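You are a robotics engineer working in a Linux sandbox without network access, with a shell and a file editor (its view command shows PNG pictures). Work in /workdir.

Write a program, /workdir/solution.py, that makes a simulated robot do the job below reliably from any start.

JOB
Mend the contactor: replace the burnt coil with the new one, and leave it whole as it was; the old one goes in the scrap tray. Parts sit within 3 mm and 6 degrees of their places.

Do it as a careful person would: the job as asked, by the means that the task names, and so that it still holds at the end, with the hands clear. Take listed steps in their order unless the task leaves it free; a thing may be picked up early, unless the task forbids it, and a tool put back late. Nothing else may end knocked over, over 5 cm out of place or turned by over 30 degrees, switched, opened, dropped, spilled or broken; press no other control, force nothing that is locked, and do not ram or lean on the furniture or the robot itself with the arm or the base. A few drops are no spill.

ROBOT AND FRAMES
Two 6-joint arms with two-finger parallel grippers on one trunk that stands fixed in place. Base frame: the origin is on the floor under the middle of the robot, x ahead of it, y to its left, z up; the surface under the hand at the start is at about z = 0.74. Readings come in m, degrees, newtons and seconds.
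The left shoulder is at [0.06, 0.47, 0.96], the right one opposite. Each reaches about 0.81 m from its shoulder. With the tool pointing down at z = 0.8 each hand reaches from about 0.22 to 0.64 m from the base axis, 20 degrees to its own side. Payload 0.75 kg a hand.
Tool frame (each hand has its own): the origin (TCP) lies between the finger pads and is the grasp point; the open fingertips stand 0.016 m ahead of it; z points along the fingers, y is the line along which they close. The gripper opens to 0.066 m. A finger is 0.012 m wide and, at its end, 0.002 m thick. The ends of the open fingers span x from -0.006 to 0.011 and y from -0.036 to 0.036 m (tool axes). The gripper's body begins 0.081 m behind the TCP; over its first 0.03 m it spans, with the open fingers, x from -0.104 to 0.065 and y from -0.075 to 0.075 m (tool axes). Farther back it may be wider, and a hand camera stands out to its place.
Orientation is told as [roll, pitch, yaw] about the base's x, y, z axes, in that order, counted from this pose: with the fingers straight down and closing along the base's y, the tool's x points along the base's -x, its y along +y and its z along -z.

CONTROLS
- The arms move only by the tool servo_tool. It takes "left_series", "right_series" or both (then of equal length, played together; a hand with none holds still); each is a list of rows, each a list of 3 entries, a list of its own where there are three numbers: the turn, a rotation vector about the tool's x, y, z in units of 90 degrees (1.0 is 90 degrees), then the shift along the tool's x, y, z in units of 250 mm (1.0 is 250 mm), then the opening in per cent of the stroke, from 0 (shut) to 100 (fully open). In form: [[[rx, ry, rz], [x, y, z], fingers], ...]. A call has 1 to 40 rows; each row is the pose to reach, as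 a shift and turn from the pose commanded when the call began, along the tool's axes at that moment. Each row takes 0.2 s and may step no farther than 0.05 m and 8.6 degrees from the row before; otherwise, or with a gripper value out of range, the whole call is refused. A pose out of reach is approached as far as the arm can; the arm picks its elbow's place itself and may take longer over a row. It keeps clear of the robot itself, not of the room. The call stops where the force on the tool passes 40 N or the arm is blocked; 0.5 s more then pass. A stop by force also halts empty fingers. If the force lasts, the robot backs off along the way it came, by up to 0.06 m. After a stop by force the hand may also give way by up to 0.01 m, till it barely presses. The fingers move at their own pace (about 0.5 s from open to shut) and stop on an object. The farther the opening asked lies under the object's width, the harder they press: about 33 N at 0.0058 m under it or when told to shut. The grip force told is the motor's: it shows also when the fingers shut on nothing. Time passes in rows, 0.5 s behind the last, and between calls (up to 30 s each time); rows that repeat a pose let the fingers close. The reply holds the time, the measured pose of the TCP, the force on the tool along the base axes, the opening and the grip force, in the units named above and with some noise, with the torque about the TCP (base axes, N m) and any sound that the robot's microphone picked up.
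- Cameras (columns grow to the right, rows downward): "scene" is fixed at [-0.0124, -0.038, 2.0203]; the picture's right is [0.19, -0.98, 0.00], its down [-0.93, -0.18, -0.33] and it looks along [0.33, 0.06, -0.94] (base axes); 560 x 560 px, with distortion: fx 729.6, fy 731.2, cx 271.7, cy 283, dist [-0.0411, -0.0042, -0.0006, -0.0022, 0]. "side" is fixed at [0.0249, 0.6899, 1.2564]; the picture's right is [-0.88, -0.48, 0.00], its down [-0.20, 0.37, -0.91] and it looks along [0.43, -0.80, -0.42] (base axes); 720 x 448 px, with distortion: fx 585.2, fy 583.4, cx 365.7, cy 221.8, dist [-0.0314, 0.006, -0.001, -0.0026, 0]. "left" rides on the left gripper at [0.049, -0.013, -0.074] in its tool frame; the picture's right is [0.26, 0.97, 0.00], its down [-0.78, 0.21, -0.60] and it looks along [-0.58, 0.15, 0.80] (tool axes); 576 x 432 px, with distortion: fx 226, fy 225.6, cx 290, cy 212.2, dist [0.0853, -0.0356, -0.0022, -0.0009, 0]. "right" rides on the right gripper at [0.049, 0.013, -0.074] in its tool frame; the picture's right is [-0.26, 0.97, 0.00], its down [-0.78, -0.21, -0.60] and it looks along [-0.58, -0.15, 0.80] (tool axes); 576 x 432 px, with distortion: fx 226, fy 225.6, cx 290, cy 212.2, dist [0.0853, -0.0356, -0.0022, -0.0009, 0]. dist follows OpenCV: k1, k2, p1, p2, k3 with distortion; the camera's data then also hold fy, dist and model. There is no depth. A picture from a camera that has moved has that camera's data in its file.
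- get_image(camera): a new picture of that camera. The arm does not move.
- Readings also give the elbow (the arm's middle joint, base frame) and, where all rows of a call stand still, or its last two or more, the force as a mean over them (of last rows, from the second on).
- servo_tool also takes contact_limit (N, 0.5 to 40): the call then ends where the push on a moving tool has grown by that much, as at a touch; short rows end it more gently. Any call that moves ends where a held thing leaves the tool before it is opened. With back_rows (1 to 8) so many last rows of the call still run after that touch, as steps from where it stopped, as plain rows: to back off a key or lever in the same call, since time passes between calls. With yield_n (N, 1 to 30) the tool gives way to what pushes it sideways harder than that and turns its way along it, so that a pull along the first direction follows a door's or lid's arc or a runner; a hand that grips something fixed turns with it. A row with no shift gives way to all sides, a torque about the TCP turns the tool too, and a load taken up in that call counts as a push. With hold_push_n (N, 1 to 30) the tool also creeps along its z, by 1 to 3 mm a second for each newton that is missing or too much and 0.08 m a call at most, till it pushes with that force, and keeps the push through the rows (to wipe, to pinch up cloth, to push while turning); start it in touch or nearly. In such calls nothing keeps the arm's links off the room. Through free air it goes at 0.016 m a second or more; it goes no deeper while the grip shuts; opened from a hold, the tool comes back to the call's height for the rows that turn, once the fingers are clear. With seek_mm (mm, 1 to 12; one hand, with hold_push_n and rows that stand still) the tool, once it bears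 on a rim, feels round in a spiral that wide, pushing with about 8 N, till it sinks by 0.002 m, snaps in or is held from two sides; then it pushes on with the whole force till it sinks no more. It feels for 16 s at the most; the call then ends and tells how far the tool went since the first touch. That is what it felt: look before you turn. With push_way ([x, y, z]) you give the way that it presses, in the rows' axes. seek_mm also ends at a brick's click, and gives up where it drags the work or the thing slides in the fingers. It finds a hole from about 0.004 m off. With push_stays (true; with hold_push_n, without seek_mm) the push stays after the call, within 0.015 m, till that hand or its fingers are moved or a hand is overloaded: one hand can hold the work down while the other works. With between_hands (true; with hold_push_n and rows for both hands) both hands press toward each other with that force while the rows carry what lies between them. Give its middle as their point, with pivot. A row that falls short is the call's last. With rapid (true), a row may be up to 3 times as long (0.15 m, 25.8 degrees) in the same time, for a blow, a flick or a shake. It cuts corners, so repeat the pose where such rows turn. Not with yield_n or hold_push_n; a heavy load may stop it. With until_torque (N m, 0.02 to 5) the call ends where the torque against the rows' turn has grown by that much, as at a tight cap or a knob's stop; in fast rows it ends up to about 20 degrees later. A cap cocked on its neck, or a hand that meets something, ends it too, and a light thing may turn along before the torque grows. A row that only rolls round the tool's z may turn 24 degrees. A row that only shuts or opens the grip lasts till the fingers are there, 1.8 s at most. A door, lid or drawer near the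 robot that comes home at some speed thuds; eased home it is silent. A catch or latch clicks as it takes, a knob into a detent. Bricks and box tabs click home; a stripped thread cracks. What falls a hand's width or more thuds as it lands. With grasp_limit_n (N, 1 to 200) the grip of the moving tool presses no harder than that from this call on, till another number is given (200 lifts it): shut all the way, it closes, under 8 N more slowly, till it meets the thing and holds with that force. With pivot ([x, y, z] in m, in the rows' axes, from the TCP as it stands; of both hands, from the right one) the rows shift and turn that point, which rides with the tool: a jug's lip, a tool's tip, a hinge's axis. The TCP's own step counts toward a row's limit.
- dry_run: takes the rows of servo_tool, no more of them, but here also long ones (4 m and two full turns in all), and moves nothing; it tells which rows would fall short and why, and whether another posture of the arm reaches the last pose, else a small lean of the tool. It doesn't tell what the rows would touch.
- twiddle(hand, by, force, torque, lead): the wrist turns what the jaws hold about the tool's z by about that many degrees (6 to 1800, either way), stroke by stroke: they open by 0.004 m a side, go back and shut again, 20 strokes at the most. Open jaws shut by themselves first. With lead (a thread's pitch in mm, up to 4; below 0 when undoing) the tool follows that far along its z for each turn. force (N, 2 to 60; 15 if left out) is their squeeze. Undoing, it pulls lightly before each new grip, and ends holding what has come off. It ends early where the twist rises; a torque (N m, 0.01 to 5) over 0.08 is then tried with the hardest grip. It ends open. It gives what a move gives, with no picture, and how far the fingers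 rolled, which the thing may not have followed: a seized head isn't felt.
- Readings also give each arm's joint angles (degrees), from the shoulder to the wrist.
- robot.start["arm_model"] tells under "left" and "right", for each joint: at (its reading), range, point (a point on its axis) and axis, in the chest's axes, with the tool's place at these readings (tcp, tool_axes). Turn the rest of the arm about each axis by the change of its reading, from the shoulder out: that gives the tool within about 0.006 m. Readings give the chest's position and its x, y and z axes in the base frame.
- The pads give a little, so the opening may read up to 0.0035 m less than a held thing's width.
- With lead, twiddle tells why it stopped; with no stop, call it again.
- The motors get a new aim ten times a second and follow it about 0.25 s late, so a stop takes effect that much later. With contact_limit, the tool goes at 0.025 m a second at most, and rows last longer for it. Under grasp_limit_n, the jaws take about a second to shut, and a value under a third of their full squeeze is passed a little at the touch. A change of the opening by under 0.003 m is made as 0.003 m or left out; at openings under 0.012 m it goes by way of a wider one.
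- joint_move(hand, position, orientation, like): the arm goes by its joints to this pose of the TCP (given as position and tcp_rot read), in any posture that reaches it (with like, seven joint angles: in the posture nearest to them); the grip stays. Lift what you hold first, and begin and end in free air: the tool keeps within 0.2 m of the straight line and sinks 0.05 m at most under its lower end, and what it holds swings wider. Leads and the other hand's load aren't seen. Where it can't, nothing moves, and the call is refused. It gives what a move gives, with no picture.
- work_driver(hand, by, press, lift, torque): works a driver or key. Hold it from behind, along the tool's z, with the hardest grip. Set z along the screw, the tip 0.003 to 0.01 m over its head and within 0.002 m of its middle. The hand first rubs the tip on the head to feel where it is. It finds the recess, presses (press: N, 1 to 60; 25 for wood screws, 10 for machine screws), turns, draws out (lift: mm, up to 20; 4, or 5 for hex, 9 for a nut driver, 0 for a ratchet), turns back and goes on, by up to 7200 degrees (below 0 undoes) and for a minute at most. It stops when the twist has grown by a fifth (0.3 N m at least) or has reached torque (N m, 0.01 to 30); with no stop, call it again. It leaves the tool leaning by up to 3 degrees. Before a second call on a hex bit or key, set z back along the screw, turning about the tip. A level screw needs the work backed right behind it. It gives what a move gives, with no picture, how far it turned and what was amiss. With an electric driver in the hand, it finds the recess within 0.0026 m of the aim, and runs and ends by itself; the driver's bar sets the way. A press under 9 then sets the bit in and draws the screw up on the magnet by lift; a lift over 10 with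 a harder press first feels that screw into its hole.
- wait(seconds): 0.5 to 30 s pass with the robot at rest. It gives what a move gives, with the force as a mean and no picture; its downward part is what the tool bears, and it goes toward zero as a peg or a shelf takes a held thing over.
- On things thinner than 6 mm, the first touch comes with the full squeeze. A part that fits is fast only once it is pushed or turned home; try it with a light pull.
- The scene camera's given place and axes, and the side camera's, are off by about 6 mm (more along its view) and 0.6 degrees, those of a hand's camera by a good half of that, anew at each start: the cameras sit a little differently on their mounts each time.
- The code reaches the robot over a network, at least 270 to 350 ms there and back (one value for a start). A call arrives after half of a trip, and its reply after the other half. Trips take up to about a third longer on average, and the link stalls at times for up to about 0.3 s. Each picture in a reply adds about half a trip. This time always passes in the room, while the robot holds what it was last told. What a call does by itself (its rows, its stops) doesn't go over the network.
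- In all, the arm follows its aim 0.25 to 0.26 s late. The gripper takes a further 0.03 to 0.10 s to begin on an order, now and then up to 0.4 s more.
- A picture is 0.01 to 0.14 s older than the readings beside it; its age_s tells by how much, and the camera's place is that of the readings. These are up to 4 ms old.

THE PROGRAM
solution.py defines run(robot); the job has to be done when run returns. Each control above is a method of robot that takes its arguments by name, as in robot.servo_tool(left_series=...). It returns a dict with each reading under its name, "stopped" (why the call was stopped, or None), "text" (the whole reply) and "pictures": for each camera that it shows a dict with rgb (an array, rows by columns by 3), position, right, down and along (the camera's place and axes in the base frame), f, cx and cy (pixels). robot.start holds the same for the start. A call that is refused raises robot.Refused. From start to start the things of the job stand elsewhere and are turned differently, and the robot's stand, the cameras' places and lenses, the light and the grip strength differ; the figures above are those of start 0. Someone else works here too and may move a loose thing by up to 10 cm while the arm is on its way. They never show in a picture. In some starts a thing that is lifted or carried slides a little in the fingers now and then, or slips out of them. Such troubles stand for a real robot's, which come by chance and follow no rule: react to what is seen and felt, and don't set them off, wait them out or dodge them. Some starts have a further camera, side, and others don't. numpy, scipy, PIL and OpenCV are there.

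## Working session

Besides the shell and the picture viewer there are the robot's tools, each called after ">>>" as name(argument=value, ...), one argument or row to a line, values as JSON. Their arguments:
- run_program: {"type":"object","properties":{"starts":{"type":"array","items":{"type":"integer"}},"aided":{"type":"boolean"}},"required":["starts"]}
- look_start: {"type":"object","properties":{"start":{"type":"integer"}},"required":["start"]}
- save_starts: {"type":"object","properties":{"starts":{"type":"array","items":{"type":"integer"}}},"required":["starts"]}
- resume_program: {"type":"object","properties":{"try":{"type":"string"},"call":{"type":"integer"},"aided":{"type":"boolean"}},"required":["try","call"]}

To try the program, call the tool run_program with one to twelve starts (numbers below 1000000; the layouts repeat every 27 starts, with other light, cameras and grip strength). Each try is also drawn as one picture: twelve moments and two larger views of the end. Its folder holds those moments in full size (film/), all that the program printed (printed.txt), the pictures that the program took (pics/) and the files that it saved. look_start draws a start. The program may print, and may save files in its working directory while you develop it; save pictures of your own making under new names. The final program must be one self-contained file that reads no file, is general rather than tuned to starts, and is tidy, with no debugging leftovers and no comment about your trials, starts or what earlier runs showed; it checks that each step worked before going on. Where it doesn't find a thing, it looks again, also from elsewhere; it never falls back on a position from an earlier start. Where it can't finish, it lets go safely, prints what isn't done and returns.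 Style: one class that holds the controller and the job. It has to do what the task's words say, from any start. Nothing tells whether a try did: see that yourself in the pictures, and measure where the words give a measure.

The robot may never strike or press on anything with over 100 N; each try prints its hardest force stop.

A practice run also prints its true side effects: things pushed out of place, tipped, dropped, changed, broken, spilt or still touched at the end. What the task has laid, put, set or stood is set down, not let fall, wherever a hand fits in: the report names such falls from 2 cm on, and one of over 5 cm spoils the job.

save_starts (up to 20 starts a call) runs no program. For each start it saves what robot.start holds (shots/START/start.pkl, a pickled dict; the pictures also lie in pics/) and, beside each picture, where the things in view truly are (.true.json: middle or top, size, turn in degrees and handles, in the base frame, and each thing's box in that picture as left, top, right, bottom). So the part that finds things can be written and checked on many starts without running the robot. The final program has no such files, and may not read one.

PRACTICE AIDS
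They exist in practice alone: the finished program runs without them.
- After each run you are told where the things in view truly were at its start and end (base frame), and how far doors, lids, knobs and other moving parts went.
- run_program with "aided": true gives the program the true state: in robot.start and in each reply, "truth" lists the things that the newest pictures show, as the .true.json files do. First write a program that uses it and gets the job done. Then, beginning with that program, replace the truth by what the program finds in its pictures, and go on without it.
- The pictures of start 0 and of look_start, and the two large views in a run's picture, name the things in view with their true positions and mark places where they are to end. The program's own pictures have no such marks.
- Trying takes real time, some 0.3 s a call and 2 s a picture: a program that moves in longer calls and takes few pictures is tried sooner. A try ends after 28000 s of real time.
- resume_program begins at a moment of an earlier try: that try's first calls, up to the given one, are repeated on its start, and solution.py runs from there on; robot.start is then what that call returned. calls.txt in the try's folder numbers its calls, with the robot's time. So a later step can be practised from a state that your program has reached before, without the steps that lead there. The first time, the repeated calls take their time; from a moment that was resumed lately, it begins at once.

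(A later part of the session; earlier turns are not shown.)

```bash
cd /workdir && wc -l src/*.py && cat src/d_job.py
```

```text
  178 src/a_geometry.py
  277 src/b_vision.py
  181 src/c_hand.py
  764 src/d_job.py
 1400 total
# ---------------------------------------------------------------- the job

STEPS = (("cover", "aside"), ("carrier", "aside"), ("armature", "aside"), ("burnt coil", "tray"),
         ("new coil", "seat"), ("armature", "seat"), ("carrier", "seat"), ("cover", "seat"))
FAIR_FIT, GOOD_FIT, SURE_FIT, FINE_FIT = 0.35, 0.45, 0.55, 0.75  # shares of a thing's edges seen
SLACK = 11 * MM  # by which the fingers open wider than a part where there is little room
TOUCH = 13  # an upward force, in newtons, that the joints' friction does not explain
TRUNK_REACH, TRUNK_HEIGHT = 0.195, 0.11  # the hands keep off the robot by so much, ahead and above
SWEEP = [np.array([x, y, TABLE]) for y in (0.1, 0.25, -0.05, 0.4, -0.2) for x in (0.33, 0.48)]
# A part at the end of the reach may be taken with the hand canted toward either finger.
CANTS = about(FINGERTIP, np.outer([0, -16, 16], [DEG, 0, 0])) @ shift(np.outer([0, -3, -3], MM * UP))
# A motor leads its joint by the friction, and by a sag that grows with the lever of the hand's
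# weight (first row turning down, second row up). A joint at rest sticks, then slips by a least step.
FRICTION = np.array([0.13, 0.35, 0.39, 0.16, 0.22, 0.17]) * DEG
SAG = np.array([[0, 4.0, 0.8, 2.2, 3.6, 0], [0, 0.95, 0.8, 2.2, 3.6, 0]]) * DEG
SLIP = np.array([0.14, 0.2, 0.45, 0.2, 0.28, 0.25]) * DEG
JOINT_SETS = np.array(list(np.ndindex((2,) * 6)))[1:]
# Errors of the tool that count alike: about x, y, z and along x, y, z.
LEEWAY = np.array([0.9 * DEG, 0.9 * DEG, 0.6 * DEG, 0.5 * MM, 0.5 * MM, 1.8 * MM])


class Mender:
    """Drives both arms through the job. A step that goes wrong raises an error and is redone."""

    def __init__(self, robot):
        self.robot, self.reading = robot, robot.start
        self.arms = [self.new_arm(side) for side in ("left", "right")]
        self.things = {}  # the poses of the things that are not in a hand
        self.lost = {}  # where things were that went astray and have not been picked up since
        self.latched, self.troubled = True, False
        self.mat = self.bare = np.ones(MAP_SHAPE, bool)
        self.backdrop = np.full(MAP_SHAPE, TABLE + 0.1, np.float32)

    def new_arm(self, side):
        """An arm's measures and state.

        aim holds the motors' angles and trim what has been learnt about their leads. skew and
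        offset correct the tool's pose as read; fixes keeps those seen in other postures. mount is
        the camera's pose, and grip that of the held part, in the tool's axes.
        """
        start = self.robot.start
        model = start["arm_model"][side]
        chain = np.array([model["point"][1], model["point"][3], model["point"][5], model["tcp"]])
        arm = SimpleNamespace(
            side=side, lengths=norm(np.diff(chain, axis=0)),
            shoulder=start["chest position"] + chain[0] @ np.array(start["chest axes"]),
            trim=np.zeros((2, 6)), parked=False, skew=np.eye(4), offset=np.zeros(3), fixed_at=None,
            fixes=[], mount=None, mount_score=-1.0, opening=STROKE, holds=None, grip=None)
        arm.angles = joints_read(arm, start)
        arm.aim = self.resting_aim(arm)
        return arm

    # ------------------------------------------------------------ moving

    def width(self, arm):
        return self.reading[arm.side + "_grip_width"]

    def push(self, arm):
        """The upward force on the tool."""
        return self.reading[arm.side + "_wrist_force"][2]

    def tool(self, arm, angles=None):
        """The tool's true pose: that of the joints, corrected by what the camera last saw."""
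        read = tool_for(arm, arm.angles if angles is None else angles)
        true = arm.skew @ read
        true[..., :3, 3] = read[..., :3, 3] + arm.offset
        return true

    def held(self, arm):
        """The pose of the held part."""
        return self.tool(arm) @ arm.grip

    def joints(self, arm, tools):
        """The joint angles at which the tool truly has these poses."""
        read = inverse(arm.skew) @ tools
        read[..., :3, 3] = tools[..., :3, 3] - arm.offset
        return joints_for(arm, read)

    def swung(self, arm, tool, rise):
        """The pose to which the shoulder alone brings the tool when it lifts it by that much."""
        angles = self.joints(arm, tool)
        return self.tool(arm, angles + np.eye(6)[1] * rise / rates(arm, angles)[5, 1])

    def leads(self, arm, angles):
        """By how much each motor has to lead its joint to turn it down (first row) or up."""
        return np.outer([-1, 1], FRICTION) + SAG * rates(arm, angles)[5] + arm.trim

    def resting_aim(self, arm):
        return arm.angles + self.leads(arm, arm.angles).mean(0)

    def reckon_aim(self, arm):
        """After a mishap, take the motors' aim to be one at which free joints would rest as they do."""
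        arm.aim = arm.angles + np.clip(arm.aim - arm.angles, *self.leads(arm, arm.angles))

    def command(self, arm, aims):
        """Send the motors through these joint angles, in rows that servo_tool accepts."""
        path = [arm.aim]
        for aim in aims:
            a, b = tool_for(arm, np.array([path[-1], aim]))
            rows = int(max(norm(b[:3, 3] - a[:3, 3]) / 0.04, angle_between(a, b) / (7 * DEG))) + 1
            path += list(np.linspace(path[-1], aim, rows + 1)[1:])
        for first in range(1, len(path), 40):
            aims = np.array(path[first:first + 40])
            rows = [[(rotvec_of(step) / (np.pi / 2)).tolist(), (step[:3, 3] / 0.25).tolist(),
                     float(100 * arm.opening / STROKE)]
                    for step in inverse(tool_for(arm, arm.aim)) @ tool_for(arm, aims)]
            self.reading = self.robot.servo_tool(**{arm.side + "_series": rows})
            arm.angles, arm.aim, arm.parked = joints_read(arm, self.reading), aims[-1], False
            self.check_move(arm)

    def check_move(self, arm):
        """Listen for the cover's latch, and raise an error if the move stopped or lost its load."""
        self.latched |= "snap" in self.reading.get("heard", "")
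        trouble = self.reading["stopped"]
        if trouble:
            arm.trim[:] = 0
            arm.aim = self.resting_aim(arm)
        elif "out of reach" in self.reading["text"]:
            trouble = "a pose is out of reach"
            self.reckon_aim(arm)
        if arm.holds and self.width(arm) < width_in(arm.holds, inverse(arm.grip)) - 8 * MM:
            name, arm.holds = arm.holds, None
            self.things[name] = self.held(arm)
            self.lose(name, "left the fingers")
        if trouble:
            raise RuntimeError(trouble)

    def follow(self, arm, path, free=True):
        """Move through joint angles with each motor leading, and learn from where the joints stop."""
        there, since, way, aims = arm.angles, arm.angles, np.zeros(6), [arm.aim]
        for angles in path:
            turning = np.sign(angles - there) * (np.abs(angles - there) > SLIP / 3)
            since = np.where(turning * (turning != way), there, since)
            way, there = np.where(turning, turning, way), np.where(turning, angles, there)
            down, up = self.leads(arm, angles)
            aims.append(np.where(turning, angles + np.where(turning > 0, up, down), aims[-1]))
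        self.command(arm, aims[1:])
        asked, short = np.abs(there - since), there - arm.angles
        telling = (asked > 0.9 * SLIP) & (free | (short * way < 0.4 * asked))
        sides = np.array([way < 0, way > 0]) | (asked > 5 * DEG)
        arm.trim += 0.45 * np.clip(short, -DEG, DEG) * telling * sides
        drift = arm.trim.mean(0) - np.clip(arm.trim.mean(0), -0.6 * DEG, 0.6 * DEG)
        arm.aim, arm.trim = arm.aim - drift, np.clip(arm.trim - drift, -1.2 * DEG, 1.2 * DEG)

    def glide(self, arm, goal, stride=10 * MM, free=True):
        """Move the tool in a straight line; free tells that nothing should be in its way."""
        self.follow(arm, self.joints(arm, line_between(self.tool(arm), goal, stride)), free)

    def errors(self, arm, goal):
        """What each joint does at the fingertips or the held part, and what is wanted, in leeways."""
        point = arm.grip[:3, 3] if arm.holds else FINGERTIP
        effects = rates(arm, arm.angles, point) / LEEWAY[:, None]
        return effects, effects @ (self.joints(arm, goal) - arm.angles)

    def nudge(self, arm, goal, free=True):
        """Make a short move with only those joints that are worth unsticking."""
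        effects, wanted = self.errors(arm, goal)
        steps = np.linalg.pinv(effects * JOINT_SETS[:, None]) @ wanted
        steps = JOINT_SETS * np.sign(steps) * np.maximum(np.abs(steps), SLIP)
        reversing = steps * (arm.aim - self.resting_aim(arm)) < 0
        scatter = JOINT_SETS * SLIP * norm(effects.T) * np.where(reversing, 0.7, 0.5)
        best = np.argmin(np.hypot(norm(steps @ effects.T - wanted), norm(scatter)))
        self.follow(arm, [arm.angles + steps[best]], free)

    def settle(self, arm, goal, leeways, tries=5):
        """Bring the tool within so many leeways of the goal; True if something bears it up."""
        if np.abs(self.errors(arm, goal)[1]).max() > 8:
            self.glide(arm, goal)
        for _ in range(tries):
            if self.push(arm) < TOUCH and np.abs(self.errors(arm, goal)[1]).max() > leeways:
                self.nudge(arm, goal)
        return self.push(arm) > TOUCH

    def descend(self, arm, goal, stride):
        """Go straight down to the goal in short steps; True if something bears the tool up."""
        height = self.tool(arm)[2, 3] - goal[2, 3]
        for level in np.linspace(height, 0, int(max(height, 0) / stride) + 2)[1:]:
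            self.nudge(arm, raised(goal, level), free=False)
            before, height = height, self.tool(arm)[2, 3] - goal[2, 3]
            push, stalled = self.push(arm), before - height < 0.4 * stride
            if push > TOUCH or stalled and height - level > (4 if push > 10.5 else 6) * MM:
                return True
        return False

    def relax(self, arm):
        """Stop pressing: aim each joint where it stands."""
        self.command(arm, [self.resting_aim(arm)])

    def set_fingers(self, arm, opening):
        arm.opening = min(opening, STROKE)
        self.command(arm, [arm.aim] * 2)

    def ground(self, margin, without=None):
        """Heights of everything on the table, each thing widened by the margin."""
        heights = [heights_of(name, at) for name, at in self.things.items() if name != without]
        return np.maximum(self.backdrop, widened(np.max(heights + [0 * self.backdrop], 0), margin))

    def recall_fix(self, arm, goal):
        """Correct the tool's pose as the camera did in the posture most like the goal's."""
        if arm.fixes:
            there, fixes = self.joints(arm, goal), arm.fixes + [(arm.fixed_at, arm.skew, arm.offset)]
            arm.fixed_at, arm.skew, arm.offset = min(fixes, key=lambda fix: np.abs(fix[0] - there).sum())

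    def travel(self, arm, goal):
        """Go to the goal, or as low over it as is safe, rising no more than the ground demands."""
        self.recall_fix(arm, goal)
        start, points = self.tool(arm), hand_points(self.width(arm))
        margin = 18 * MM if arm.fixed_at is not None else 35 * MM
        if arm.holds:
            points, margin = np.vstack([points, apply(arm.grip, BODIES[arm.holds].points[::3])]), 14 * MM
        first, last = self.joints(arm, np.array([start, goal]))
        count = int(max(norm((goal - start)[:3, 3]) / 0.025, np.abs(last - first).max() / (6 * DEG)))
        part = np.linspace(0, 1, count + 2)[:, None]
        tools = self.tool(arm, first + part * (last - first))
        lift = margin - clearance(self.ground(14 * MM), tools, points)
        apart = 0.025 * np.maximum(np.abs(part - part.T) * (count + 1) - 1.5, 0)
        heights = (tools[:, 2, 3] + lift - 0.7 * apart).max(1)  # ramps lead up to each obstacle
        tools = raised(tools, np.maximum(heights - tools[:, 2, 3], 0))
        self.follow(arm, self.joints(arm, np.concatenate([
            line_between(start, tools[0], 12 * MM), tools[1:],
            line_between(tools[-1], raised(goal, max(lift[-1], 0)), 15 * MM)])))

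    def park(self, arm):
        if not arm.parked:
            self.travel(arm, shift([*arm.shoulder[:2] + [0.27, 0], TABLE + 0.24]) @ turn("y", np.pi))
            arm.parked = True

    def make_way(self, arm):
        """Park the other arm."""
        self.park(self.arms[arm is self.arms[0]])

    # ------------------------------------------------------------ looking

    def picture(self, camera):
        return self.robot.get_image(camera=camera)["pictures"][camera]

    def calibrate(self, arm, picture):
        """Find where the camera sits on the hand from the outline of the open fingers."""
        view = view_of(picture)
        view.camera = inverse(tool_for(arm, arm.angles)) @ view.camera
        found = best_match(view, [lambda change: finger_edges(view, self.width(arm), change)],
                           spread(view.camera, (0.3, 0.3, 0.3), (2, 2, 4.5)), 24)
        if found and found.score > arm.mount_score:
            arm.mount, arm.mount_score = inverse(found.correction) @ view.camera, found.score

    def hand_view(self, arm):
        """A new view from the hand's camera, with the fingers masked out."""
        picture = self.picture(arm.side)
        if arm.mount_score < 0.95 and self.width(arm) > 60 * MM:
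            self.calibrate(arm, picture)
        tool = self.tool(arm)
        view = view_of(picture, tool @ arm.mount)
        for shape in (FINGER_BLADE, FINGER_KNUCKLE):
            for finger in both_fingers(shape, self.width(arm)):
                fill_hull(view.free, project(view, apply(tool, finger)), 0)
        view.free = cv2.erode(view.free, np.ones((7, 7), np.uint8))
        return view

    def scene_view(self):
        self.withdraw()
        return view_of(self.picture("scene"))

    def doubt(self, arm):
        """How unsure the tool's pose is; that grows with the way gone since the camera fixed it."""
        tilt, place = 3.0, 11.0
        if arm.fixed_at is not None:
            gone = np.abs(arm.angles - arm.fixed_at).sum() / DEG
            tilt, place = min(0.5 + 0.025 * gone, 2.5), min(1.2 + 0.07 * gone, 7.0)
        return spread(shift(self.tool(arm)[:3, 3]), [tilt] * 3, [place, place, min(place, 6)])

    def others(self, *names):
        """The poses of all things but these, with what the hands hold."""
        held = {arm.holds: self.held(arm) for arm in self.arms if arm.holds}
        return {name: at for name, at in {**self.things, **held}.items() if name not in names}

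    def lose(self, name, reason):
        """Give up a thing's pose, so that it will be looked for again."""
        self.lost[name] = self.things.pop(name)
        raise RuntimeError(f"the {name} {reason}")

    def refix(self, arm, view, correction):
< truncated lines 288-477 >
...POINTS[::10, ::10][room[::10, ::10] > 40 * MM]
        spots = (shift(places)[:, None] @ rests.reshape(-1, 4, 4)).reshape(-1, 4, 4)
        gap = look_up(room, apply(spots, BODIES[name].points[::12])).min(1)
        way = norm(spots[:, :2, 3] - self.things["base"][:2, 3])
        cost = (np.maximum(55 * MM - gap, 0) / (20 * MM)) ** 2 + 3 * way
        return spots[gap > 18 * MM], cost[gap > 18 * MM]

    def goals(self, name, where):
        """Poses in which a part may end up, with their costs."""
        if where == "aside":
            spots, costs = self.free_spots(name, pose(rotvec_of(self.things["base"])))
            far = np.min([norm(spots[:, :2, 3] - arm.shoulder[:2]) for arm in self.arms], 0) - 0.44
            central = 0.14 - np.abs(spots[:, 1, 3])  # the middle is kept free for handing parts over
            return spots, costs + 15 * np.maximum(far, 0) + 10 * np.maximum(central, 0)
        if where == "tray":
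            poses = raised(self.things["tray"], TRAY_FLOOR) @ rests_of(name)[0]
            return poses, np.zeros(len(poses))
        return self.seat_of(name)[None], np.zeros(1)

    def efforts(self, arm, name, places, grasps):
        """The cost of each grasp (columns) on the part at each place (rows); infinite if it fails."""
        if len(places) > 250:
            return np.vstack([self.efforts(arm, name, half, grasps) for half in np.array_split(places, 2)])
        tools = places[:, None] @ grasps
        span = norm(tools[..., :3, 3] - arm.offset - arm.lengths[2] * tools[..., :3, 2] - arm.shoulder)
        lean = np.arccos(np.clip(-tools[..., 2, 2], -1, 1))
        able = (span < 0.57) & (span > 0.27) & (lean < 56 * DEG) & (np.abs(tools[..., 2, 1]) < 0.4)
        costs, tools, span, lean = np.full(able.shape, np.inf), tools[able], span[able], lean[able]
        if able.any():
            _, shoulder, _, _, wrist, roll = self.joints(arm, tools).T / DEG
            limited = (shoulder > -13) | (wrist > 116) | (wrist < 20) | (np.abs(roll) > 160)
            snug = (width_in(name, grasps) + SLACK)[np.nonzero(able)[1]]
            blocked, grazing, cramped, tight = (
                clearance(self.ground(margin * MM, name), tools, hand_points(opening, flare)) < 0.5 * MM
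                for margin, opening, flare in ((0, snug, 0), (0, snug, 0.4), (6, snug, 0.4), (14, STROKE, 0.4)))
            stretch = np.maximum(span - 0.51, 0) / 0.025
            cost = (lean / (25 * DEG)) ** 2 + stretch ** 3 + (roll / 180) ** 2 + 30 * grazing + 3 * cramped + tight
            costs[able] = np.where(limited | blocked, np.inf, cost)
        return costs

    def refuge(self, arm):
        """A pose on the mat for the held part, upright if may be, and not where it just went wrong."""
        self.mat &= norm((MAP_POINTS - self.held(arm)[:3, 3])[..., :2]) > 10 * MM
        for rests in rests_of(arm.holds):
            spots, costs = self.free_spots(arm.holds, rests)
            costs = costs + self.efforts(arm, arm.holds, spots, inverse(arm.grip)[None])[:, 0]
            if np.isfinite(costs).any():
                return spots[costs.argmin()]
        raise RuntimeError(f"there is no room to set down the {arm.holds}")

    def plan(self, name, where):
        """The next move of a part toward its place: the arm, the grasp, the goal and its kind.

        Where no one grasp serves well at both ends, the part stops on the mat and is taken anew. A
        fallen part may have to stand on end before that, and even first be turned as it lies.
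        """
        def efforts(places, grasps):
            return np.array([self.efforts(arm, name, places, grasps) for arm in self.arms])

        start, grasps, rests = self.things[name][None], grasps_of(name, where == "seat"), rests_of(name)
        grasps = grasps[np.minimum((start @ grasps)[:, 2, 2], grasps[:, 2, 2]) < -0.5]
        takes = grasps @ CANTS[:, None]
        picks = np.array([efforts(start, some) + cost for some, cost in zip(takes, (0, 15, 15))])
        cants, picks = picks.argmin(0), picks.min(0)
        ends, end_costs = self.goals(name, where)
        drops = efforts(ends, grasps) + end_costs[:, None]
        if where == "seat":
            drops += 12 * (grasps[:, 2, 2] > -np.cos(32 * DEG))
        costs = picks + drops
        for stands, bearable in ((rests[0], 7), (rests[1:3], np.inf), (rests[3:], np.inf)):
            if costs.min(initial=np.inf) < bearable:
                break
            spots, spot_costs = self.free_spots(name, stands)
            keep = np.argsort(spot_costs + 20 * np.abs(spots[:, 1, 3]))[:1500]
            stops = efforts(spots[keep], grasps)
            onward = (stops + drops.min(1, initial=np.inf)[:, None]).min((0, 2)) + spot_costs[keep] + 3
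            drops = stops + onward[:, None]
            if (picks + drops).min(initial=np.inf) < costs.min(initial=np.inf):
                costs, ends, where = picks + drops, spots[keep], "aside"
        if not np.isfinite(costs).any():
            self.lose(name, "can't be taken as it lies")
        side, end, grasp = np.unravel_index(costs.argmin(), costs.shape)
        return self.arms[side], takes[cants[side, 0, grasp], grasp], ends[end], where

    # ------------------------------------------------------------ handling

    def approach(self, arm, name, grasp):
        """Bring the open fingers just over a part, looking at it on the way."""
        planned = self.things[name]
        self.travel(arm, raised(planned @ grasp @ shift(-30 * MM * UP), 30 * MM))
        self.see(arm, name)
        distance, angle = misfit(name, self.things[name], planned)
        if distance > 20 * MM or angle > 12 * DEG:
            raise RuntimeError(f"the {name} has moved")
        for _ in range(3):
            top, goal = apply(self.things[name], hull_of(name))[:, 2].max(), self.things[name] @ grasp
            depth = top - apply(goal, hand_points(STROKE))[:, 2].min()
            self.settle(arm, raised(goal, depth + 7 * MM), 3)
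            self.see(arm, name)
            if norm((self.things[name] @ grasp - self.tool(arm))[:2, 3]) < 4 * MM:
                break

    def feel_for_mat(self, arm, name, goal):
        """Fix the tool's height by touch, beside a part too slim to show how far away it is."""
        if self.descend(arm, raised(goal, -25 * MM), 5 * MM):
            self.relax(arm)
            height = clearance(self.ground(0, name), self.tool(arm), hand_points(self.width(arm)))
            arm.offset = arm.offset - min(height, 8 * MM) * UP
        self.glide(arm, raised(goal, 4 * MM))

    def pick(self, arm, name, grasp):
        """Take hold of a part, and check by the fingers' width that it is held."""
        self.approach(arm, name, grasp)
        goal = self.things[name] @ grasp
        if clearance(self.ground(14 * MM, name), goal, hand_points(STROKE)) < 0:
            self.set_fingers(arm, width_in(name, grasp) + SLACK)
        if name == "armature" and name in self.lost and not self.is_over_base(name, self.things[name]):
            self.feel_for_mat(arm, name, goal)
        if self.descend(arm, raised(goal, 1.5 * MM), 6 * MM) or self.settle(arm, goal, 1.5, tries=4):
            height = (self.tool(arm) - goal)[2, 3]
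            if height > 6 * MM:
                self.lose(name, "does not let the fingers down beside it")
            self.relax(arm)
            self.glide(arm, raised(goal, height + 2 * MM))
        self.set_fingers(arm, 0)
        if abs(self.width(arm) - width_in(name, grasp) + 0.7 * MM) > 2.5 * MM:
            self.lose(name, "is not between the fingers")
        arm.holds, arm.grip = name, squared(name, inverse(self.tool(arm)) @ self.things.pop(name))
        self.lost.pop(name, None)
        self.latched &= name != "cover"

    def release(self, arm):
        """Let go of a part that rests on something, and rise to where the camera sees it."""
        self.relax(arm)
        self.things[arm.holds], arm.holds = self.held(arm), None
        self.set_fingers(arm, self.width(arm) + SLACK)
        self.glide(arm, raised(self.tool(arm), 38 * MM))
        self.set_fingers(arm, STROKE)

    def set_down(self, arm, goal, in_tray=False):
        """Lower the held part until the mat or the tray bears it, let go and look at it."""
        name = arm.holds
        self.travel(arm, goal @ inverse(arm.grip))
        view = self.hand_view(arm)
        self.see_grip(arm, view)
        if in_tray:
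            before = self.things["tray"]
            self.see_loose(arm, view, "tray")
            goal = self.things["tray"] @ inverse(before) @ goal
        tool = goal @ inverse(arm.grip)
        self.settle(arm, raised(tool, 8 * MM), 4)
        if not self.descend(arm, raised(tool, -24 * MM), 4 * MM):
            raise RuntimeError(f"nothing bears the {name}")
        self.release(arm)
        arm.offset = arm.offset + (middle_of(name, goal) - middle_of(name, self.things[name])) * UP
        self.things[name] = goal
        self.see_loose(arm, self.hand_view(arm), name)

    def line_up(self, arm, seat):
        """Look and correct until the shoulder alone lowers the held part into its guides."""
        name, shape = arm.holds, BODIES[arm.holds]
        foot, rim = hull_of(name)[::2], raised(seat, shape.rim - shape.seat)
        for look in range(5):
            view = self.hand_view(arm)
            if not self.see_grip(arm, view, 0.1 if name == "armature" else 0):
                raise RuntimeError(f"the {name} can't be made out in the hand")
            self.see_base(arm, view)
            gap = (self.held(arm) - rim)[2, 3]
            miss = apply(inverse(rim) @ self.swung(arm, self.tool(arm), -gap) @ arm.grip, foot) - foot
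            aligned = np.abs(miss[:, :2]).max() < (0.6 + 0.25 * look) * MM and np.ptp(miss[:, 2]) < 3 * MM
            if aligned and gap < 9 * MM:
                break
            over = self.swung(arm, rim @ inverse(arm.grip), gap if 3 * MM < gap < 7 * MM else 5 * MM)
            self.settle(arm, over, 1.2 if gap < 10 * MM else 2, tries=4)
        entered = self.swung(arm, self.tool(arm), (rim - self.held(arm))[2, 3] - 4 * MM)
        self.follow(arm, [self.joints(arm, entered)], free=False)

    def sink(self, arm, seat):
        """Lower the held part, circling under light pressure where it lands on a rim; True if home."""
        shape, tool = BODIES[arm.holds], seat @ inverse(arm.grip)
        circle = turn("z", np.arange(12) * np.pi / 6)[:, :3, 0]
        height = (self.tool(arm) - tool)[2, 3]
        landed = height > shape.rim - shape.seat - 2.5 * MM
        for radius in np.array([1.5, 1.8, 2.4, 3]) * MM:
            if landed:
                self.relax(arm)
                ring = shift(radius * circle) @ raised(tool, height - 4.5 * MM)
                self.follow(arm, self.joints(arm, ring), free=False)
            self.descend(arm, raised(tool, -8 * MM), 4.5 * MM)
            height = (self.tool(arm) - tool)[2, 3]
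            landed = height > 3 * MM
            if not landed:
                break
        return height < 4 * MM

    def insert(self, arm, seat):
        """Put the held part into its seat, let go and look at it."""
        name, shape = arm.holds, BODIES[arm.holds]
        self.glide(arm, raised(self.tool(arm), 20 * MM))
        self.see_grip(arm, self.hand_view(arm))
        self.travel(arm, seat @ inverse(arm.grip))
        for _ in range(3):
            self.line_up(arm, seat)
            if self.sink(arm, seat):
                self.release(arm)
                self.see_seated(arm, name)
                return
            self.relax(arm)
            self.glide(arm, raised(seat @ inverse(arm.grip), shape.rim - shape.seat + 12 * MM), 6 * MM)
        raise RuntimeError(f"the {name} does not go in")

    def press_home(self, arm):
        """Push on the middle of the cover with shut fingers until it is heard to snap in."""
        over = self.tool(arm)
        top = apply(self.things["cover"], 2 * BODIES["cover"].middle[None])
        touching = shift((top - apply(over, FINGERTIP[None]))[0]) @ over
        self.set_fingers(arm, 0)
        self.settle(arm, raised(touching, 7 * MM), 4)
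        for depth in np.arange(3, 46, 3) * MM:
            if not self.latched and self.push(arm) < 31:
                strayed = (self.tool(arm) - touching)[:3, 3] * (1 - UP)
                self.glide(arm, shift(-depth * UP - strayed) @ touching, 4 * MM, free=False)
        self.relax(arm)
        self.glide(arm, over)
        self.set_fingers(arm, STROKE)
        if not self.latched:
            raise RuntimeError("the cover does not snap in")

    # ------------------------------------------------------------ the whole

    def advance(self, name, where):
        """Make the next move that takes a part toward its place; True once it is seen to be there."""
        for thing in (name, "tray") if where == "tray" else (name,):
            if thing not in self.things:
                self.find(thing)
        if self.is_at(name, where):
            return True
        arm, grasp, goal, where = self.plan(name, where)
        self.make_way(arm)
        self.pick(arm, name, grasp)
        if where == "seat":
            self.insert(arm, goal)
            if name == "cover" and self.is_seated(name):
                self.press_home(arm)
        else:
            self.set_down(arm, goal, in_tray=where == "tray")
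        return False

    def recover(self):
        """Get the hands empty and clear after a step that went wrong."""
        for arm in self.arms:
            if arm.parked:
                continue
            self.relax(arm)
            if not arm.holds:
                self.set_fingers(arm, self.width(arm) + SLACK)
            if self.tool(arm)[2, 3] < TABLE + 0.12:
                self.glide(arm, raised(self.tool(arm), 30 * MM))
            self.reckon_aim(arm)
            if arm.holds:
                self.set_down(arm, self.refuge(arm))
            self.set_fingers(arm, STROKE)
        self.troubled = False

    def withdraw(self):
        for arm in self.arms:
            self.park(arm)
        return True

    def persist(self, step, *arguments):
        """Repeat a step until it reports success, clearing up after each mishap; False if in vain."""
        for _ in range(12):
            try:
                if self.troubled:
                    self.recover()
                if step(*arguments):
                    return True
            except Exception as trouble:  # whatever it is, the hands must end empty and clear
                print(f"Trouble: {trouble}.")
                self.troubled = True
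        return False

    def mend(self):
        steps = list(STEPS)
        if self.persist(self.survey):
            while steps and self.persist(self.advance, *steps[0]):
                del steps[0]
        self.persist(self.withdraw)
        if steps:
            print("Not done:", ", ".join(f"{name} to {where}" for name, where in steps))


def run(robot):
    Mender(robot).mend()
```

```bash
cd /workdir && cat src/c_hand.py && cat dev/s1.py
```

```text
# ---------------------------------------------------------------- the hand (tool axes) and the arm

STROKE = 66 * MM
FINGERTIP = np.array([2.5, 0, 18]) * MM
# Lines of the outline of the finger at +y, as its camera sees it, counted from its gripping face.
FINGER_LINES = np.array([[(14.7, 18.6, -19.4), (6.9, 3.0, 18.3)], [(7.3, 0.2, 18.3), (-2.3, 0.1, 18.3)],
                         [(-2.3, 0.1, 18.3), (-25.4, 6.4, -49.4)]]) * MM
FINGER_BLADE = np.array([(7.3, 0, 18.3), (7, 3, 18.3), (-2.3, 0, 18.3), (-28, 7, -58), (21, 31, -50),
                         (18, 5, -40), (-26, 8, -72), (16, 8, -68), (16, 35, -62)]) * MM
FINGER_KNUCKLE = np.array([(x, y, z) for x, z in ((14, -24), (24, -41), (28.5, -49), (27, -56), (10, -60))
                           for y in (4, 36)]) * MM
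JOINT_SIGNS = dict(left=(-1, 1, 1, -1, 1, -1), right=(1, 1, 1, 1, 1, 1))
JOINT_ZEROS = (0, -78.69, -11.31, 0, 0, 0)


def both_fingers(points, opening):
    points = points + [0, opening / 2, 0]
    return points * [1, -1, 1], points


def finger_edges(view, opening, correction):
    """The fingers' outline as their camera should see it, dark against the mat."""
    counts = (24, 8, 36)
    line = np.vstack([np.linspace(a, b, n + 2)[1:-1] for (a, b), n in zip(FINGER_LINES, counts)])
    ways = np.repeat(FINGER_LINES[:, 1] - FINGER_LINES[:, 0], counts, 0)
    ways = np.vstack([ways * [-1, 1, -1], ways]) / np.tile(norm(ways), 2)[:, None]
    points = apply(correction, np.vstack(both_fingers(line, opening)))
    tones = [np.tile(TONES[side], (len(ways), 1)) for side in ("dark", "mat")]
    return edges_at(view, points, ways @ correction[:3, :3].T, *tones)


def hand_points(opening, flare=0.4):
    """Points on the fingers, the gripper's body and the camera, to be kept off other things."""
    finger = [(x, y, 18 - back) for back in (0, 6, 12, 20, 30, 42, 56, 72)
              for x in (-4 - 0.34 * back, 2.5, 9 + 0.2 * back + 8 * (back > 50))
              for y in (0, 3 + flare * back)]
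    palm = [(x, y, -81) for x in (-104, -70, -35, 0, 35, 65) for y in (-75, -38, 0, 38, 75)]
    palm += [(x, y, -111) for x in (-104, 65) for y in (-75, 75)]
    camera = [(x, y, z) for x, z in ((42, -62), (66, -72)) for y in (-28, 0, 28)]
    points = np.vstack([*both_fingers(np.array(finger), 0), palm, camera]) * MM
    travel = np.outer(np.repeat([-0.5, 0.5, 0], [len(finger), len(finger), len(palm + camera)]), [0, 1, 0])
    return points + np.multiply.outer(opening, travel)


def joints_for(arm, tool):
    """Azimuth, shoulder pitch, elbow bend, forearm roll, wrist pitch and tool roll for a pose."""
    upper, fore, hand = arm.lengths
    wrist = tool[..., :3, 3] - hand * tool[..., :3, 2] - arm.shoulder
    azimuth = np.arctan2(wrist[..., 1], wrist[..., 0])
    bend = np.arccos(np.clip((norm(wrist) ** 2 - upper ** 2 - fore ** 2) / (2 * upper * fore), -1, 1))
    pitch = (-np.arctan2(wrist[..., 2], norm(wrist[..., :2]))
             - np.arctan2(fore * np.sin(bend), upper + fore * np.cos(bend)))
    rest = turn("y", -pitch - bend) @ turn("z", -azimuth) @ tool @ turn("y", -np.pi / 2)
    return np.stack([azimuth, pitch, bend, np.arctan2(rest[..., 1, 0], -rest[..., 2, 0]),
                     np.arccos(np.clip(rest[..., 0, 0], -1, 1)),
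                     np.arctan2(rest[..., 0, 1], rest[..., 0, 2])], -1)


def tool_for(arm, joints):
    """The tool's pose, as the motors tell it, at these joint angles."""
    upper, fore, hand = (shift([length, 0, 0]) for length in arm.lengths)
    q = np.moveaxis(joints, -1, 0)
    return (shift(arm.shoulder) @ turn("z", q[0]) @ turn("y", q[1]) @ upper @ turn("y", q[2]) @ fore
            @ turn("x", q[3]) @ turn("y", q[4]) @ hand @ turn("x", q[5]) @ turn("y", np.pi / 2))


def rates(arm, joints, point=(0, 0, 0)):
    """How the tool turns, and how a point of it moves (rows), with each joint (columns)."""
    tools = tool_for(arm, joints + 1e-4 * np.eye(7, 6, -1)) @ shift(point)
    return np.hstack([rotvec_of(tools[1:] @ inverse(tools[0])), (tools[1:] - tools[0])[:, :3, 3]]).T / 1e-4


def joints_read(arm, reading):
    """The joint angles of a reading, made finer by the tool's position."""
    told = (np.delete(reading[arm.side + "_joint angles"], 2) * JOINT_SIGNS[arm.side] + JOINT_ZEROS) * DEG
    gap = reading[arm.side + "_position"] - tool_for(arm, told)[:3, 3]
    return told + np.linalg.pinv(rates(arm, told)[3:]) @ gap


def line_between(start, end, stride):
    """Poses in a straight line after start, up to end."""
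    twist, way = rotvec_of(end @ inverse(start)), end[:3, 3] - start[:3, 3]
    count = int(max(norm(way) / stride, norm(twist) / (4 * DEG))) + 1
    part = np.arange(1, count + 1)[:, None] / count
    return shift(part * way) @ about(start[:3, 3], part * twist) @ start


# ---------------------------------------------------------------- the table, as a map of heights

CELL = 2 * MM
MAP_ORIGIN, MAP_SHAPE = np.array([0.0, -0.7]), (700, 500)
MAP_POINTS = np.dstack([*np.meshgrid(*(MAP_ORIGIN[i] + CELL * np.arange(MAP_SHAPE[1 - i]) for i in (0, 1))),
                        np.full(MAP_SHAPE, TABLE)])


def look_up(grid, points):
    cells = ((points[..., :2] - MAP_ORIGIN) / CELL).round().astype(int)
    return grid[np.clip(cells[..., 1], 0, MAP_SHAPE[0] - 1), np.clip(cells[..., 0], 0, MAP_SHAPE[1] - 1)]


def widened(grid, margin):
    return cv2.dilate(grid, disc(round(margin / CELL)))


def distance_from(mask):
    return cv2.distanceTransform((~mask).astype(np.uint8), cv2.DIST_L2, 5) * CELL


def heights_of(name, at):
    """A map of the table with only this thing on it."""
    grid = np.full(MAP_SHAPE, TABLE, np.float32)
    for box in sorted(apply(at, corners(BODIES[name].low, BODIES[name].high)), key=lambda b: b[:, 2].max()):
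        fill_hull(grid, (box[:, :2] - MAP_ORIGIN) / CELL, float(box[:, 2].max()))
    return grid


def clearance(ground, tools, points):
    """How high above the ground the lowest of the points stays, for each pose of the tool."""
    placed = apply(tools, points)
    return (placed[..., 2] - look_up(ground, placed)).min(-1)


def rests_of(name):
    """Poses at the origin on each face (rows; upright first, then on either end) at many yaws."""
    tips = pose(np.array([(0, 0, 0), (1, 0, 0), (-1, 0, 0), (0, 1, 0), (0, -1, 0), (2, 0, 0)]) * np.pi / 2)
    tips = tips @ shift(-BODIES[name].middle)
    tips = raised(tips, -apply(tips, hull_of(name))[..., 2].min(1))
    return turn("z", np.arange(0, 360, 15) * DEG) @ tips[:, None]


def perches_of(name, seat, ground, dice):
    """Random poses in which a part may have come to lie round its seat, each tilted till it sits lowest."""
    shape, perches = BODIES[name], [seat]
    tilts = pose(np.mgrid[-40:41:8, -40:41:8, :1].reshape(3, -1).T * DEG)
    for x, y, yaw, roll in dice.normal(size=(400, 4)) * (20 * MM, 25 * MM, 25 * DEG, 0.45):
        lying = turn("z", yaw) @ turn("y", round(roll) * np.pi / 2) @ shift(-shape.middle)
        poses = seat @ shift([x, y, 0]) @ tilts @ lying
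        gaps = clearance(ground, poses, shape.points[::3])
        perches.append(raised(poses[gaps.argmax()], -gaps.max()))
    return perches


def grasps_of(name, to_insert):
    """Tool poses in a part's frame: closing along any axis that fits, from all round that axis."""
    shape, grasps = BODIES[name], []
    for closing in (turn("z", np.pi / 2), np.eye(4), turn("x", np.pi / 2)):
        if 2 * shape.half @ np.abs(closing[:3, 1]) < STROKE - 8 * MM:
            tools = closing @ np.concatenate([turn("x", side) @ turn("y", np.arange(0, 360, 5) * DEG)
                                              for side in (0, np.pi)])
            pinch = shape.middle if abs(closing[2, 1]) > 0.5 else shape.pinch * UP
            if name == "cover" and to_insert:  # held near one end, so that the camera sees past it
                tools = tools[tools[:, 2, 0] < 0.05]
                pinch = pinch + np.outer(np.sign(tools[:, 1, 0]), [0, 22 * MM, 0])
            grasps.append(shift(pinch) @ tools @ shift(-FINGERTIP))
    return np.concatenate(grasps)


def width_in(name, grasp):
    """How far apart the fingers stand when they hold a part in this grasp."""
    return 2 * np.abs(grasp[..., :3, 1]).round() @ BODIES[name].half


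def squared(name, grip):
    """A part's pose in the hand once the shut fingers have turned it flat and centred it."""
    grip = about(FINGERTIP, np.cross(grip[:3, :3] @ grip[1, :3].round(), [0, 1, 0])) @ grip
    return shift([0, -middle_of(name, grip)[1], 0]) @ grip


def nearest_like(name, at, other):
    """Of the poses in which a thing looks the same as in this one, that nearest to the other."""
    count = BODIES[name].symmetry
    likes = at @ turn("z", np.arange(count) * 2 * np.pi / count)
    return likes[angle_between(other, likes).argmin()]


def misfit(name, at, goal):
    """Distance and angle between two poses of a part, like turns left aside."""
    distance = norm(middle_of(name, at) - middle_of(name, goal))
    return distance, angle_between(at, nearest_like(name, goal, at))


exec(open('/workdir/dev/rec.py').read())
import zlib
def state(R,k):
    d=pickle.loads(zlib.decompress(R.states[k][2])); m=Mender.__new__(Mender);vars(m).update(d['rest']);m.arms=[SimpleNamespace(**x) for x in d['arms']]; return m
if __name__=='__main__':
  R=Rec('028_start79'); print({k:v[:2] for k,v in R.states.items()})
  m=state(R,22) if 22 in R.states else state(R,sorted(R.states)[2]); name='cover'; ims=[]
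  print(list(m.things), m.lost)
  for pic in (3,6):
    f=R.fits_of(pic)[0]; v=R.view(f); t0=time.time(); seat=m.seat_of(name)
    P=perches_of(name,seat,m.ground(0),np.random.default_rng(0)); t1=time.time()
    tw=np.vstack([f['twists'][:6],spread(raised(seat,0.01),(4,4,4),(4,4,3))])
    g=fit(v,[{name:p} for p in P],m.others(name),tw,1); t2=time.time()
    d=inverse(seat)@g.poses[name]; print(g.score,g.size,g.index,d[:3,3]*1000,rotvec_of(d)/DEG,t1-t0,t2-t1)
    ims.append(crop(v,g.poses,m.others(name)))
  mont(ims,2,'/workdir/pics/m.png')
```

```bash
cd /workdir && sed -n 280,482p src/d_job.py
```

```text
    def refix(self, arm, view, correction):
        """Correct the tool's pose, and with it the view's."""
        true, read = correction @ self.tool(arm), tool_for(arm, arm.angles)
        arm.skew, arm.offset = pose(rotvec_of(true @ inverse(read))), true[:3, 3] - read[:3, 3]
        arm.fixed_at, view.camera = arm.angles, correction @ view.camera
        if not arm.holds:
            arm.fixes.append((arm.angles, arm.skew, arm.offset))

    def see_base(self, arm, view, without=None):
        """Fix the tool's pose by the contactor, which stands still."""
        whole = {name: at for name, at in self.things.items()
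                 if name == "base" or name != without and self.is_seated(name)}
        for scale, tries in ((1, 24), (2, 60)):
            found = fit(view, [whole], self.others(*whole), self.doubt(arm) * scale, tries)
            if found and found.score > GOOD_FIT:
                self.refix(arm, view, inverse(found.correction))
                return
        raise RuntimeError("the contactor is not where it was expected")

    def see_loose(self, arm, view, name):
        """Look for a thing that lies on the table near its known place, and level the tool by it."""
        at, doubt = self.things[name], self.doubt(arm)
        if name == "armature":  # too slim to tell the tool's tilt or height
            doubt = doubt * np.array([0.05, 0.05, 1, 1.3, 1.3, 0.5])[:, None]
        twists = np.vstack([doubt, spread(shift(middle_of(name, at)), (0.1, 0.1, 4), (4, 4, 0.1))])
        guesses = at @ turn("z", np.arange(4 if name == "new coil" else 1) * np.pi / 2)  # much alike
        found = fit(view, [{name: guess} for guess in guesses], self.others(name), twists, 30)
        if not found or found.score < GOOD_FIT:
            self.lose(name, "is not where it was expected")
        seen, up = found.poses[name], UP @ guesses[found.index][:3, :3]
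        levelling = about(self.tool(arm)[:3, 3], np.cross(seen[:3, :3] @ up, UP))
        gap = middle_of(name, at) - middle_of(name, levelling @ seen)
        correction = shift(gap if arm.fixed_at is None and norm(gap) < 35 * MM else gap * UP) @ levelling
        self.refix(arm, view, correction)
        self.things[name] = correction @ seen

    def see_grip(self, arm, view, margin=0.0):
        """Measure how the held part sits; a change has to fit better by the margin. False if unseen."""
        name, tool, others = arm.holds, self.tool(arm), self.others(arm.holds)
        at, pads = self.held(arm), tool @ shift(10 * MM * UP)
        same, near = spread(pads, [0.1] * 3, [0.1] * 3), spread(pads, (0.6, 0.8, 0.6), (1.5, 0.8, 1.5))
        slid = spread(pads, (0.8, 6, 0.8), (5, 0.8, 5))
        fits = [fit(view, [{name: at}], others, twists, tries)
                for twists, tries in ((same, 1), (near, 12), (slid, 40))]
        found = best_of(fits, (0, margin, margin + 0.08), FAIR_FIT)
        if found:
            arm.grip = inverse(tool) @ found.poses[name]
            return True
        swings = about(pads[:3, 3], np.outer(np.arange(15, 360, 15) * DEG, tool[:3, 1])) @ at
        found = fit(view, [{name: swing} for swing in swings], others, slid, 6)
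        if found and found.score > GOOD_FIT:
            arm.grip = inverse(tool) @ found.poses[name]
            raise RuntimeError(f"the {name} has swung round in the fingers")
        return False

    def see_seated(self, arm, name):
        """Measure where a part lies in or on the contactor, trusting its seat if it sank home."""
        doubt, trust, least = 1, 0.35 if name == "armature" else 0.22, GOOD_FIT
        if name in self.lost:
            doubt, trust, least = 3, 0.1, SURE_FIT
        view, at, seat = self.hand_view(arm), self.things[name], self.seat_of(name)
        self.see_base(arm, view, without=name)
        guesses = ((seat, spread(seat, (0.1, 0.1, 0.6), (0.7, 0.7, 0.3)), 6),
                   (at, doubt * spread(at, (4, 3, 1.5), (1.5, 1.5, 4)), 40 * doubt ** 2))
        found = best_of([fit(view, [{name: guess}], self.others(name), twists, tries)
                         for guess, twists, tries in guesses], (0, trust), least)
        if not found:
            self.lose(name, "can't be made out in the contactor")
        self.things[name] = found.poses[name]

    def see(self, arm, name):
        view = self.hand_view(arm)
        if self.is_seated(name):
            self.see_base(arm, view)
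        else:
            self.see_loose(arm, view, name)

    def search(self, view, name, doubt=np.zeros((0, 6)), faces=1):
        """Look all over a view for a thing on the mat or in the tray; its fits, the best first."""
        others, rests, fits = self.others(name), rests_of(name)[:faces, :24 // BODIES[name].symmetry], []
        colours = colour_map(view)
        places = sightings(view, colours, name, others, 3)
        if faces > 1 and "tray" in others:
            places.append(others["tray"][:3, 3] + TRAY_FLOOR * UP)
        for place in places:
            guesses = [{name: at} for at in shift(place) @ rests.reshape(-1, 4, 4)]
            if name == "base":
                for guess in guesses:
                    guess["cover"] = raised(guess[name], BODIES["cover"].seat)
            ray = place - view.camera[:3, 3]
            parallax = np.append(np.zeros(3), 0.5 * BODIES[name].half[2] * (ray / ray[2] - UP))
            twists = np.vstack([doubt, parallax, spread(shift(place), (0.1, 0.1, 5), (9, 9, 0.5))])
            found = fit(view, guesses, others, twists, 1)
            if found and wears_its_colours(view, colours, name, found.poses):
                guess = guesses[found.index][name]
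                slid = (middle_of(name, found.poses[name]) - middle_of(name, guess)) * (1 - UP)
                found.at = shift(slid) @ about(place, rotvec_of(found.correction) * UP) @ guess
                fits.append(found)
        return sorted(fits, key=lambda found: -found.evidence)

    def hover(self, place):
        """Bring the nearer hand to where its camera sees all round a place on the table."""
        arm = self.arms[int(place[1] < 0)]
        way = place[:2] - arm.shoulder[:2]
        lean = np.arctan2(max(norm(way) - 0.45, 0), 0.32)
        self.make_way(arm)
        self.travel(arm, shift([*place[:2], TABLE]) @ turn("z", np.arctan2(way[1], way[0]))
                    @ turn("y", np.pi - lean) @ shift((arm.lengths[2] - 0.32 / np.cos(lean)) * UP))
        return arm

    def find(self, name):
        """Look for a thing from close by: where it was, where the scene camera hints, then all over."""
        last = self.lost.get(name)
        if last is not None and name != "tray" and self.is_over_base(name, last, 30 * MM):
            arm = self.hover(self.things["base"][:3, 3])
            self.things[name] = raised(last, -clearance(self.ground(0), last, BODIES[name].points))
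            with suppress(RuntimeError):
                self.see_seated(arm, name)
                if self.is_over_base(name, self.things[name]):
                    return
            self.things.pop(name, None)
        hints = [found.at for found in self.search(self.scene_view(), name)]
        hints[1:1] = [] if last is None else [last]
        faces = 1 if name in ("base", "tray") else 6
        for place in [middle_of(name, at) for at in hints] + SWEEP:
            arm = self.hover(place)
            for found in self.search(self.hand_view(arm), name, self.doubt(arm), faces):
                in_the_open = look_up(self.bare, apply(found.at, hull_of(name))).all()
                least = GOOD_FIT if name == "tray" else SURE_FIT if in_the_open else FINE_FIT
                if found.score > least and found.size > 130:
                    self.things[name] = nearest_like(name, found.at, found.at if last is None else last)
                    return
        raise RuntimeError(f"the {name} was not found")

    def map_table(self, view):
        """Map the mat round the contactor and the bare table beside it, and allow for what may rise beyond."""
        colours, pixels = colour_map(view), project(view, MAP_POINTS)
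        on_mat = np.isin(colours, ("mat", "shade")) | silhouette(view, self.things, 4)
        mat = cv2.morphologyEx(sample(on_mat.astype(np.uint8), pixels), cv2.MORPH_CLOSE, np.ones((7, 7), np.uint8))
        regions, base, ahead = cv2.connectedComponents(mat)[1], self.things["base"], MAP_POINTS[..., 0]
        self.mat = regions == look_up(regions, base[:3, 3])
        beside = cv2.morphologyEx(sample((colours == "beige").astype(np.uint8), pixels), cv2.MORPH_OPEN, disc(8))
        self.bare = cv2.morphologyEx(beside | self.mat, cv2.MORPH_CLOSE, disc(8)) > 0
        rise = np.minimum(2 * distance_from(self.bare), np.where(ahead > base[0, 3], 0.15, 0.015))
        self.backdrop = (TABLE + np.where(ahead < TRUNK_REACH, TRUNK_HEIGHT, rise)).astype(np.float32)

    def survey(self):
        """Calibrate the hands' cameras, find the things and map the table."""
        for arm in self.arms:
            self.calibrate(arm, self.robot.start["pictures"][arm.side])
        view = self.scene_view()
        for name in ("base", "tray", "new coil"):
            fits = self.search(view, name)
            if fits and fits[0].score > GOOD_FIT:
                self.things[name] = fits[0].at
            else:
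                self.find(name)
            if name == "base":
                self.things.update({part: self.seat_of(part) for part, _ in STEPS[:4]})
        self.map_table(view)
        return True

    # ------------------------------------------------------------ planning

    def seat_of(self, name):
        return raised(self.things["base"], BODIES[name].seat)

    def is_seated(self, name):
        distance, angle = misfit(name, self.things[name], self.seat_of(name))
        return name != "base" and distance < 3.2 * MM and angle < 4 * DEG

    def is_over_base(self, name, at, margin=0.0):
        offset = apply(inverse(self.things["base"]), middle_of(name, at)[None])[0]
        return (np.abs(offset) < BODIES["base"].half + margin)[:2].all()

    def is_at(self, name, where):
        """Whether a part was last seen in its seat, aside or in the tray."""
        if where == "seat":
            return self.is_seated(name) and name not in self.lost and (name != "cover" or self.latched)
        if where == "aside":
            return not self.is_over_base(name, self.things[name])
        spot = apply(inverse(self.things["tray"]) @ self.things[name], hull_of(name))
        return np.abs(spot[:, :2]).max() < 53 * MM and spot[:, 2].min() < TRAY_FLOOR + 4 * MM

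    def free_spots(self, name, rests):
        """Poses for a part on the free mat, with a cost for those that are cramped or far off."""
        taken = ~self.mat | (self.ground(6 * MM, name) > TABLE + MM)
        for missing in self.lost.keys() - self.things.keys():
            taken |= norm((MAP_POINTS - self.lost[missing][:3, 3])[..., :2]) < 0.09
        room = distance_from(taken)
        places = MAP_POINTS[::10, ::10][room[::10, ::10] > 40 * MM]
        spots = (shift(places)[:, None] @ rests.reshape(-1, 4, 4)).reshape(-1, 4, 4)
        gap = look_up(room, apply(spots, BODIES[name].points[::12])).min(1)
        way = norm(spots[:, :2, 3] - self.things["base"][:2, 3])
        cost = (np.maximum(55 * MM - gap, 0) / (20 * MM)) ** 2 + 3 * way
        return spots[gap > 18 * MM], cost[gap > 18 * MM]

    def goals(self, name, where):
        """Poses in which a part may end up, with their costs."""
        if where == "aside":
            spots, costs = self.free_spots(name, pose(rotvec_of(self.things["base"])))
            far = np.min([norm(spots[:, :2, 3] - arm.shoulder[:2]) for arm in self.arms], 0) - 0.44
```

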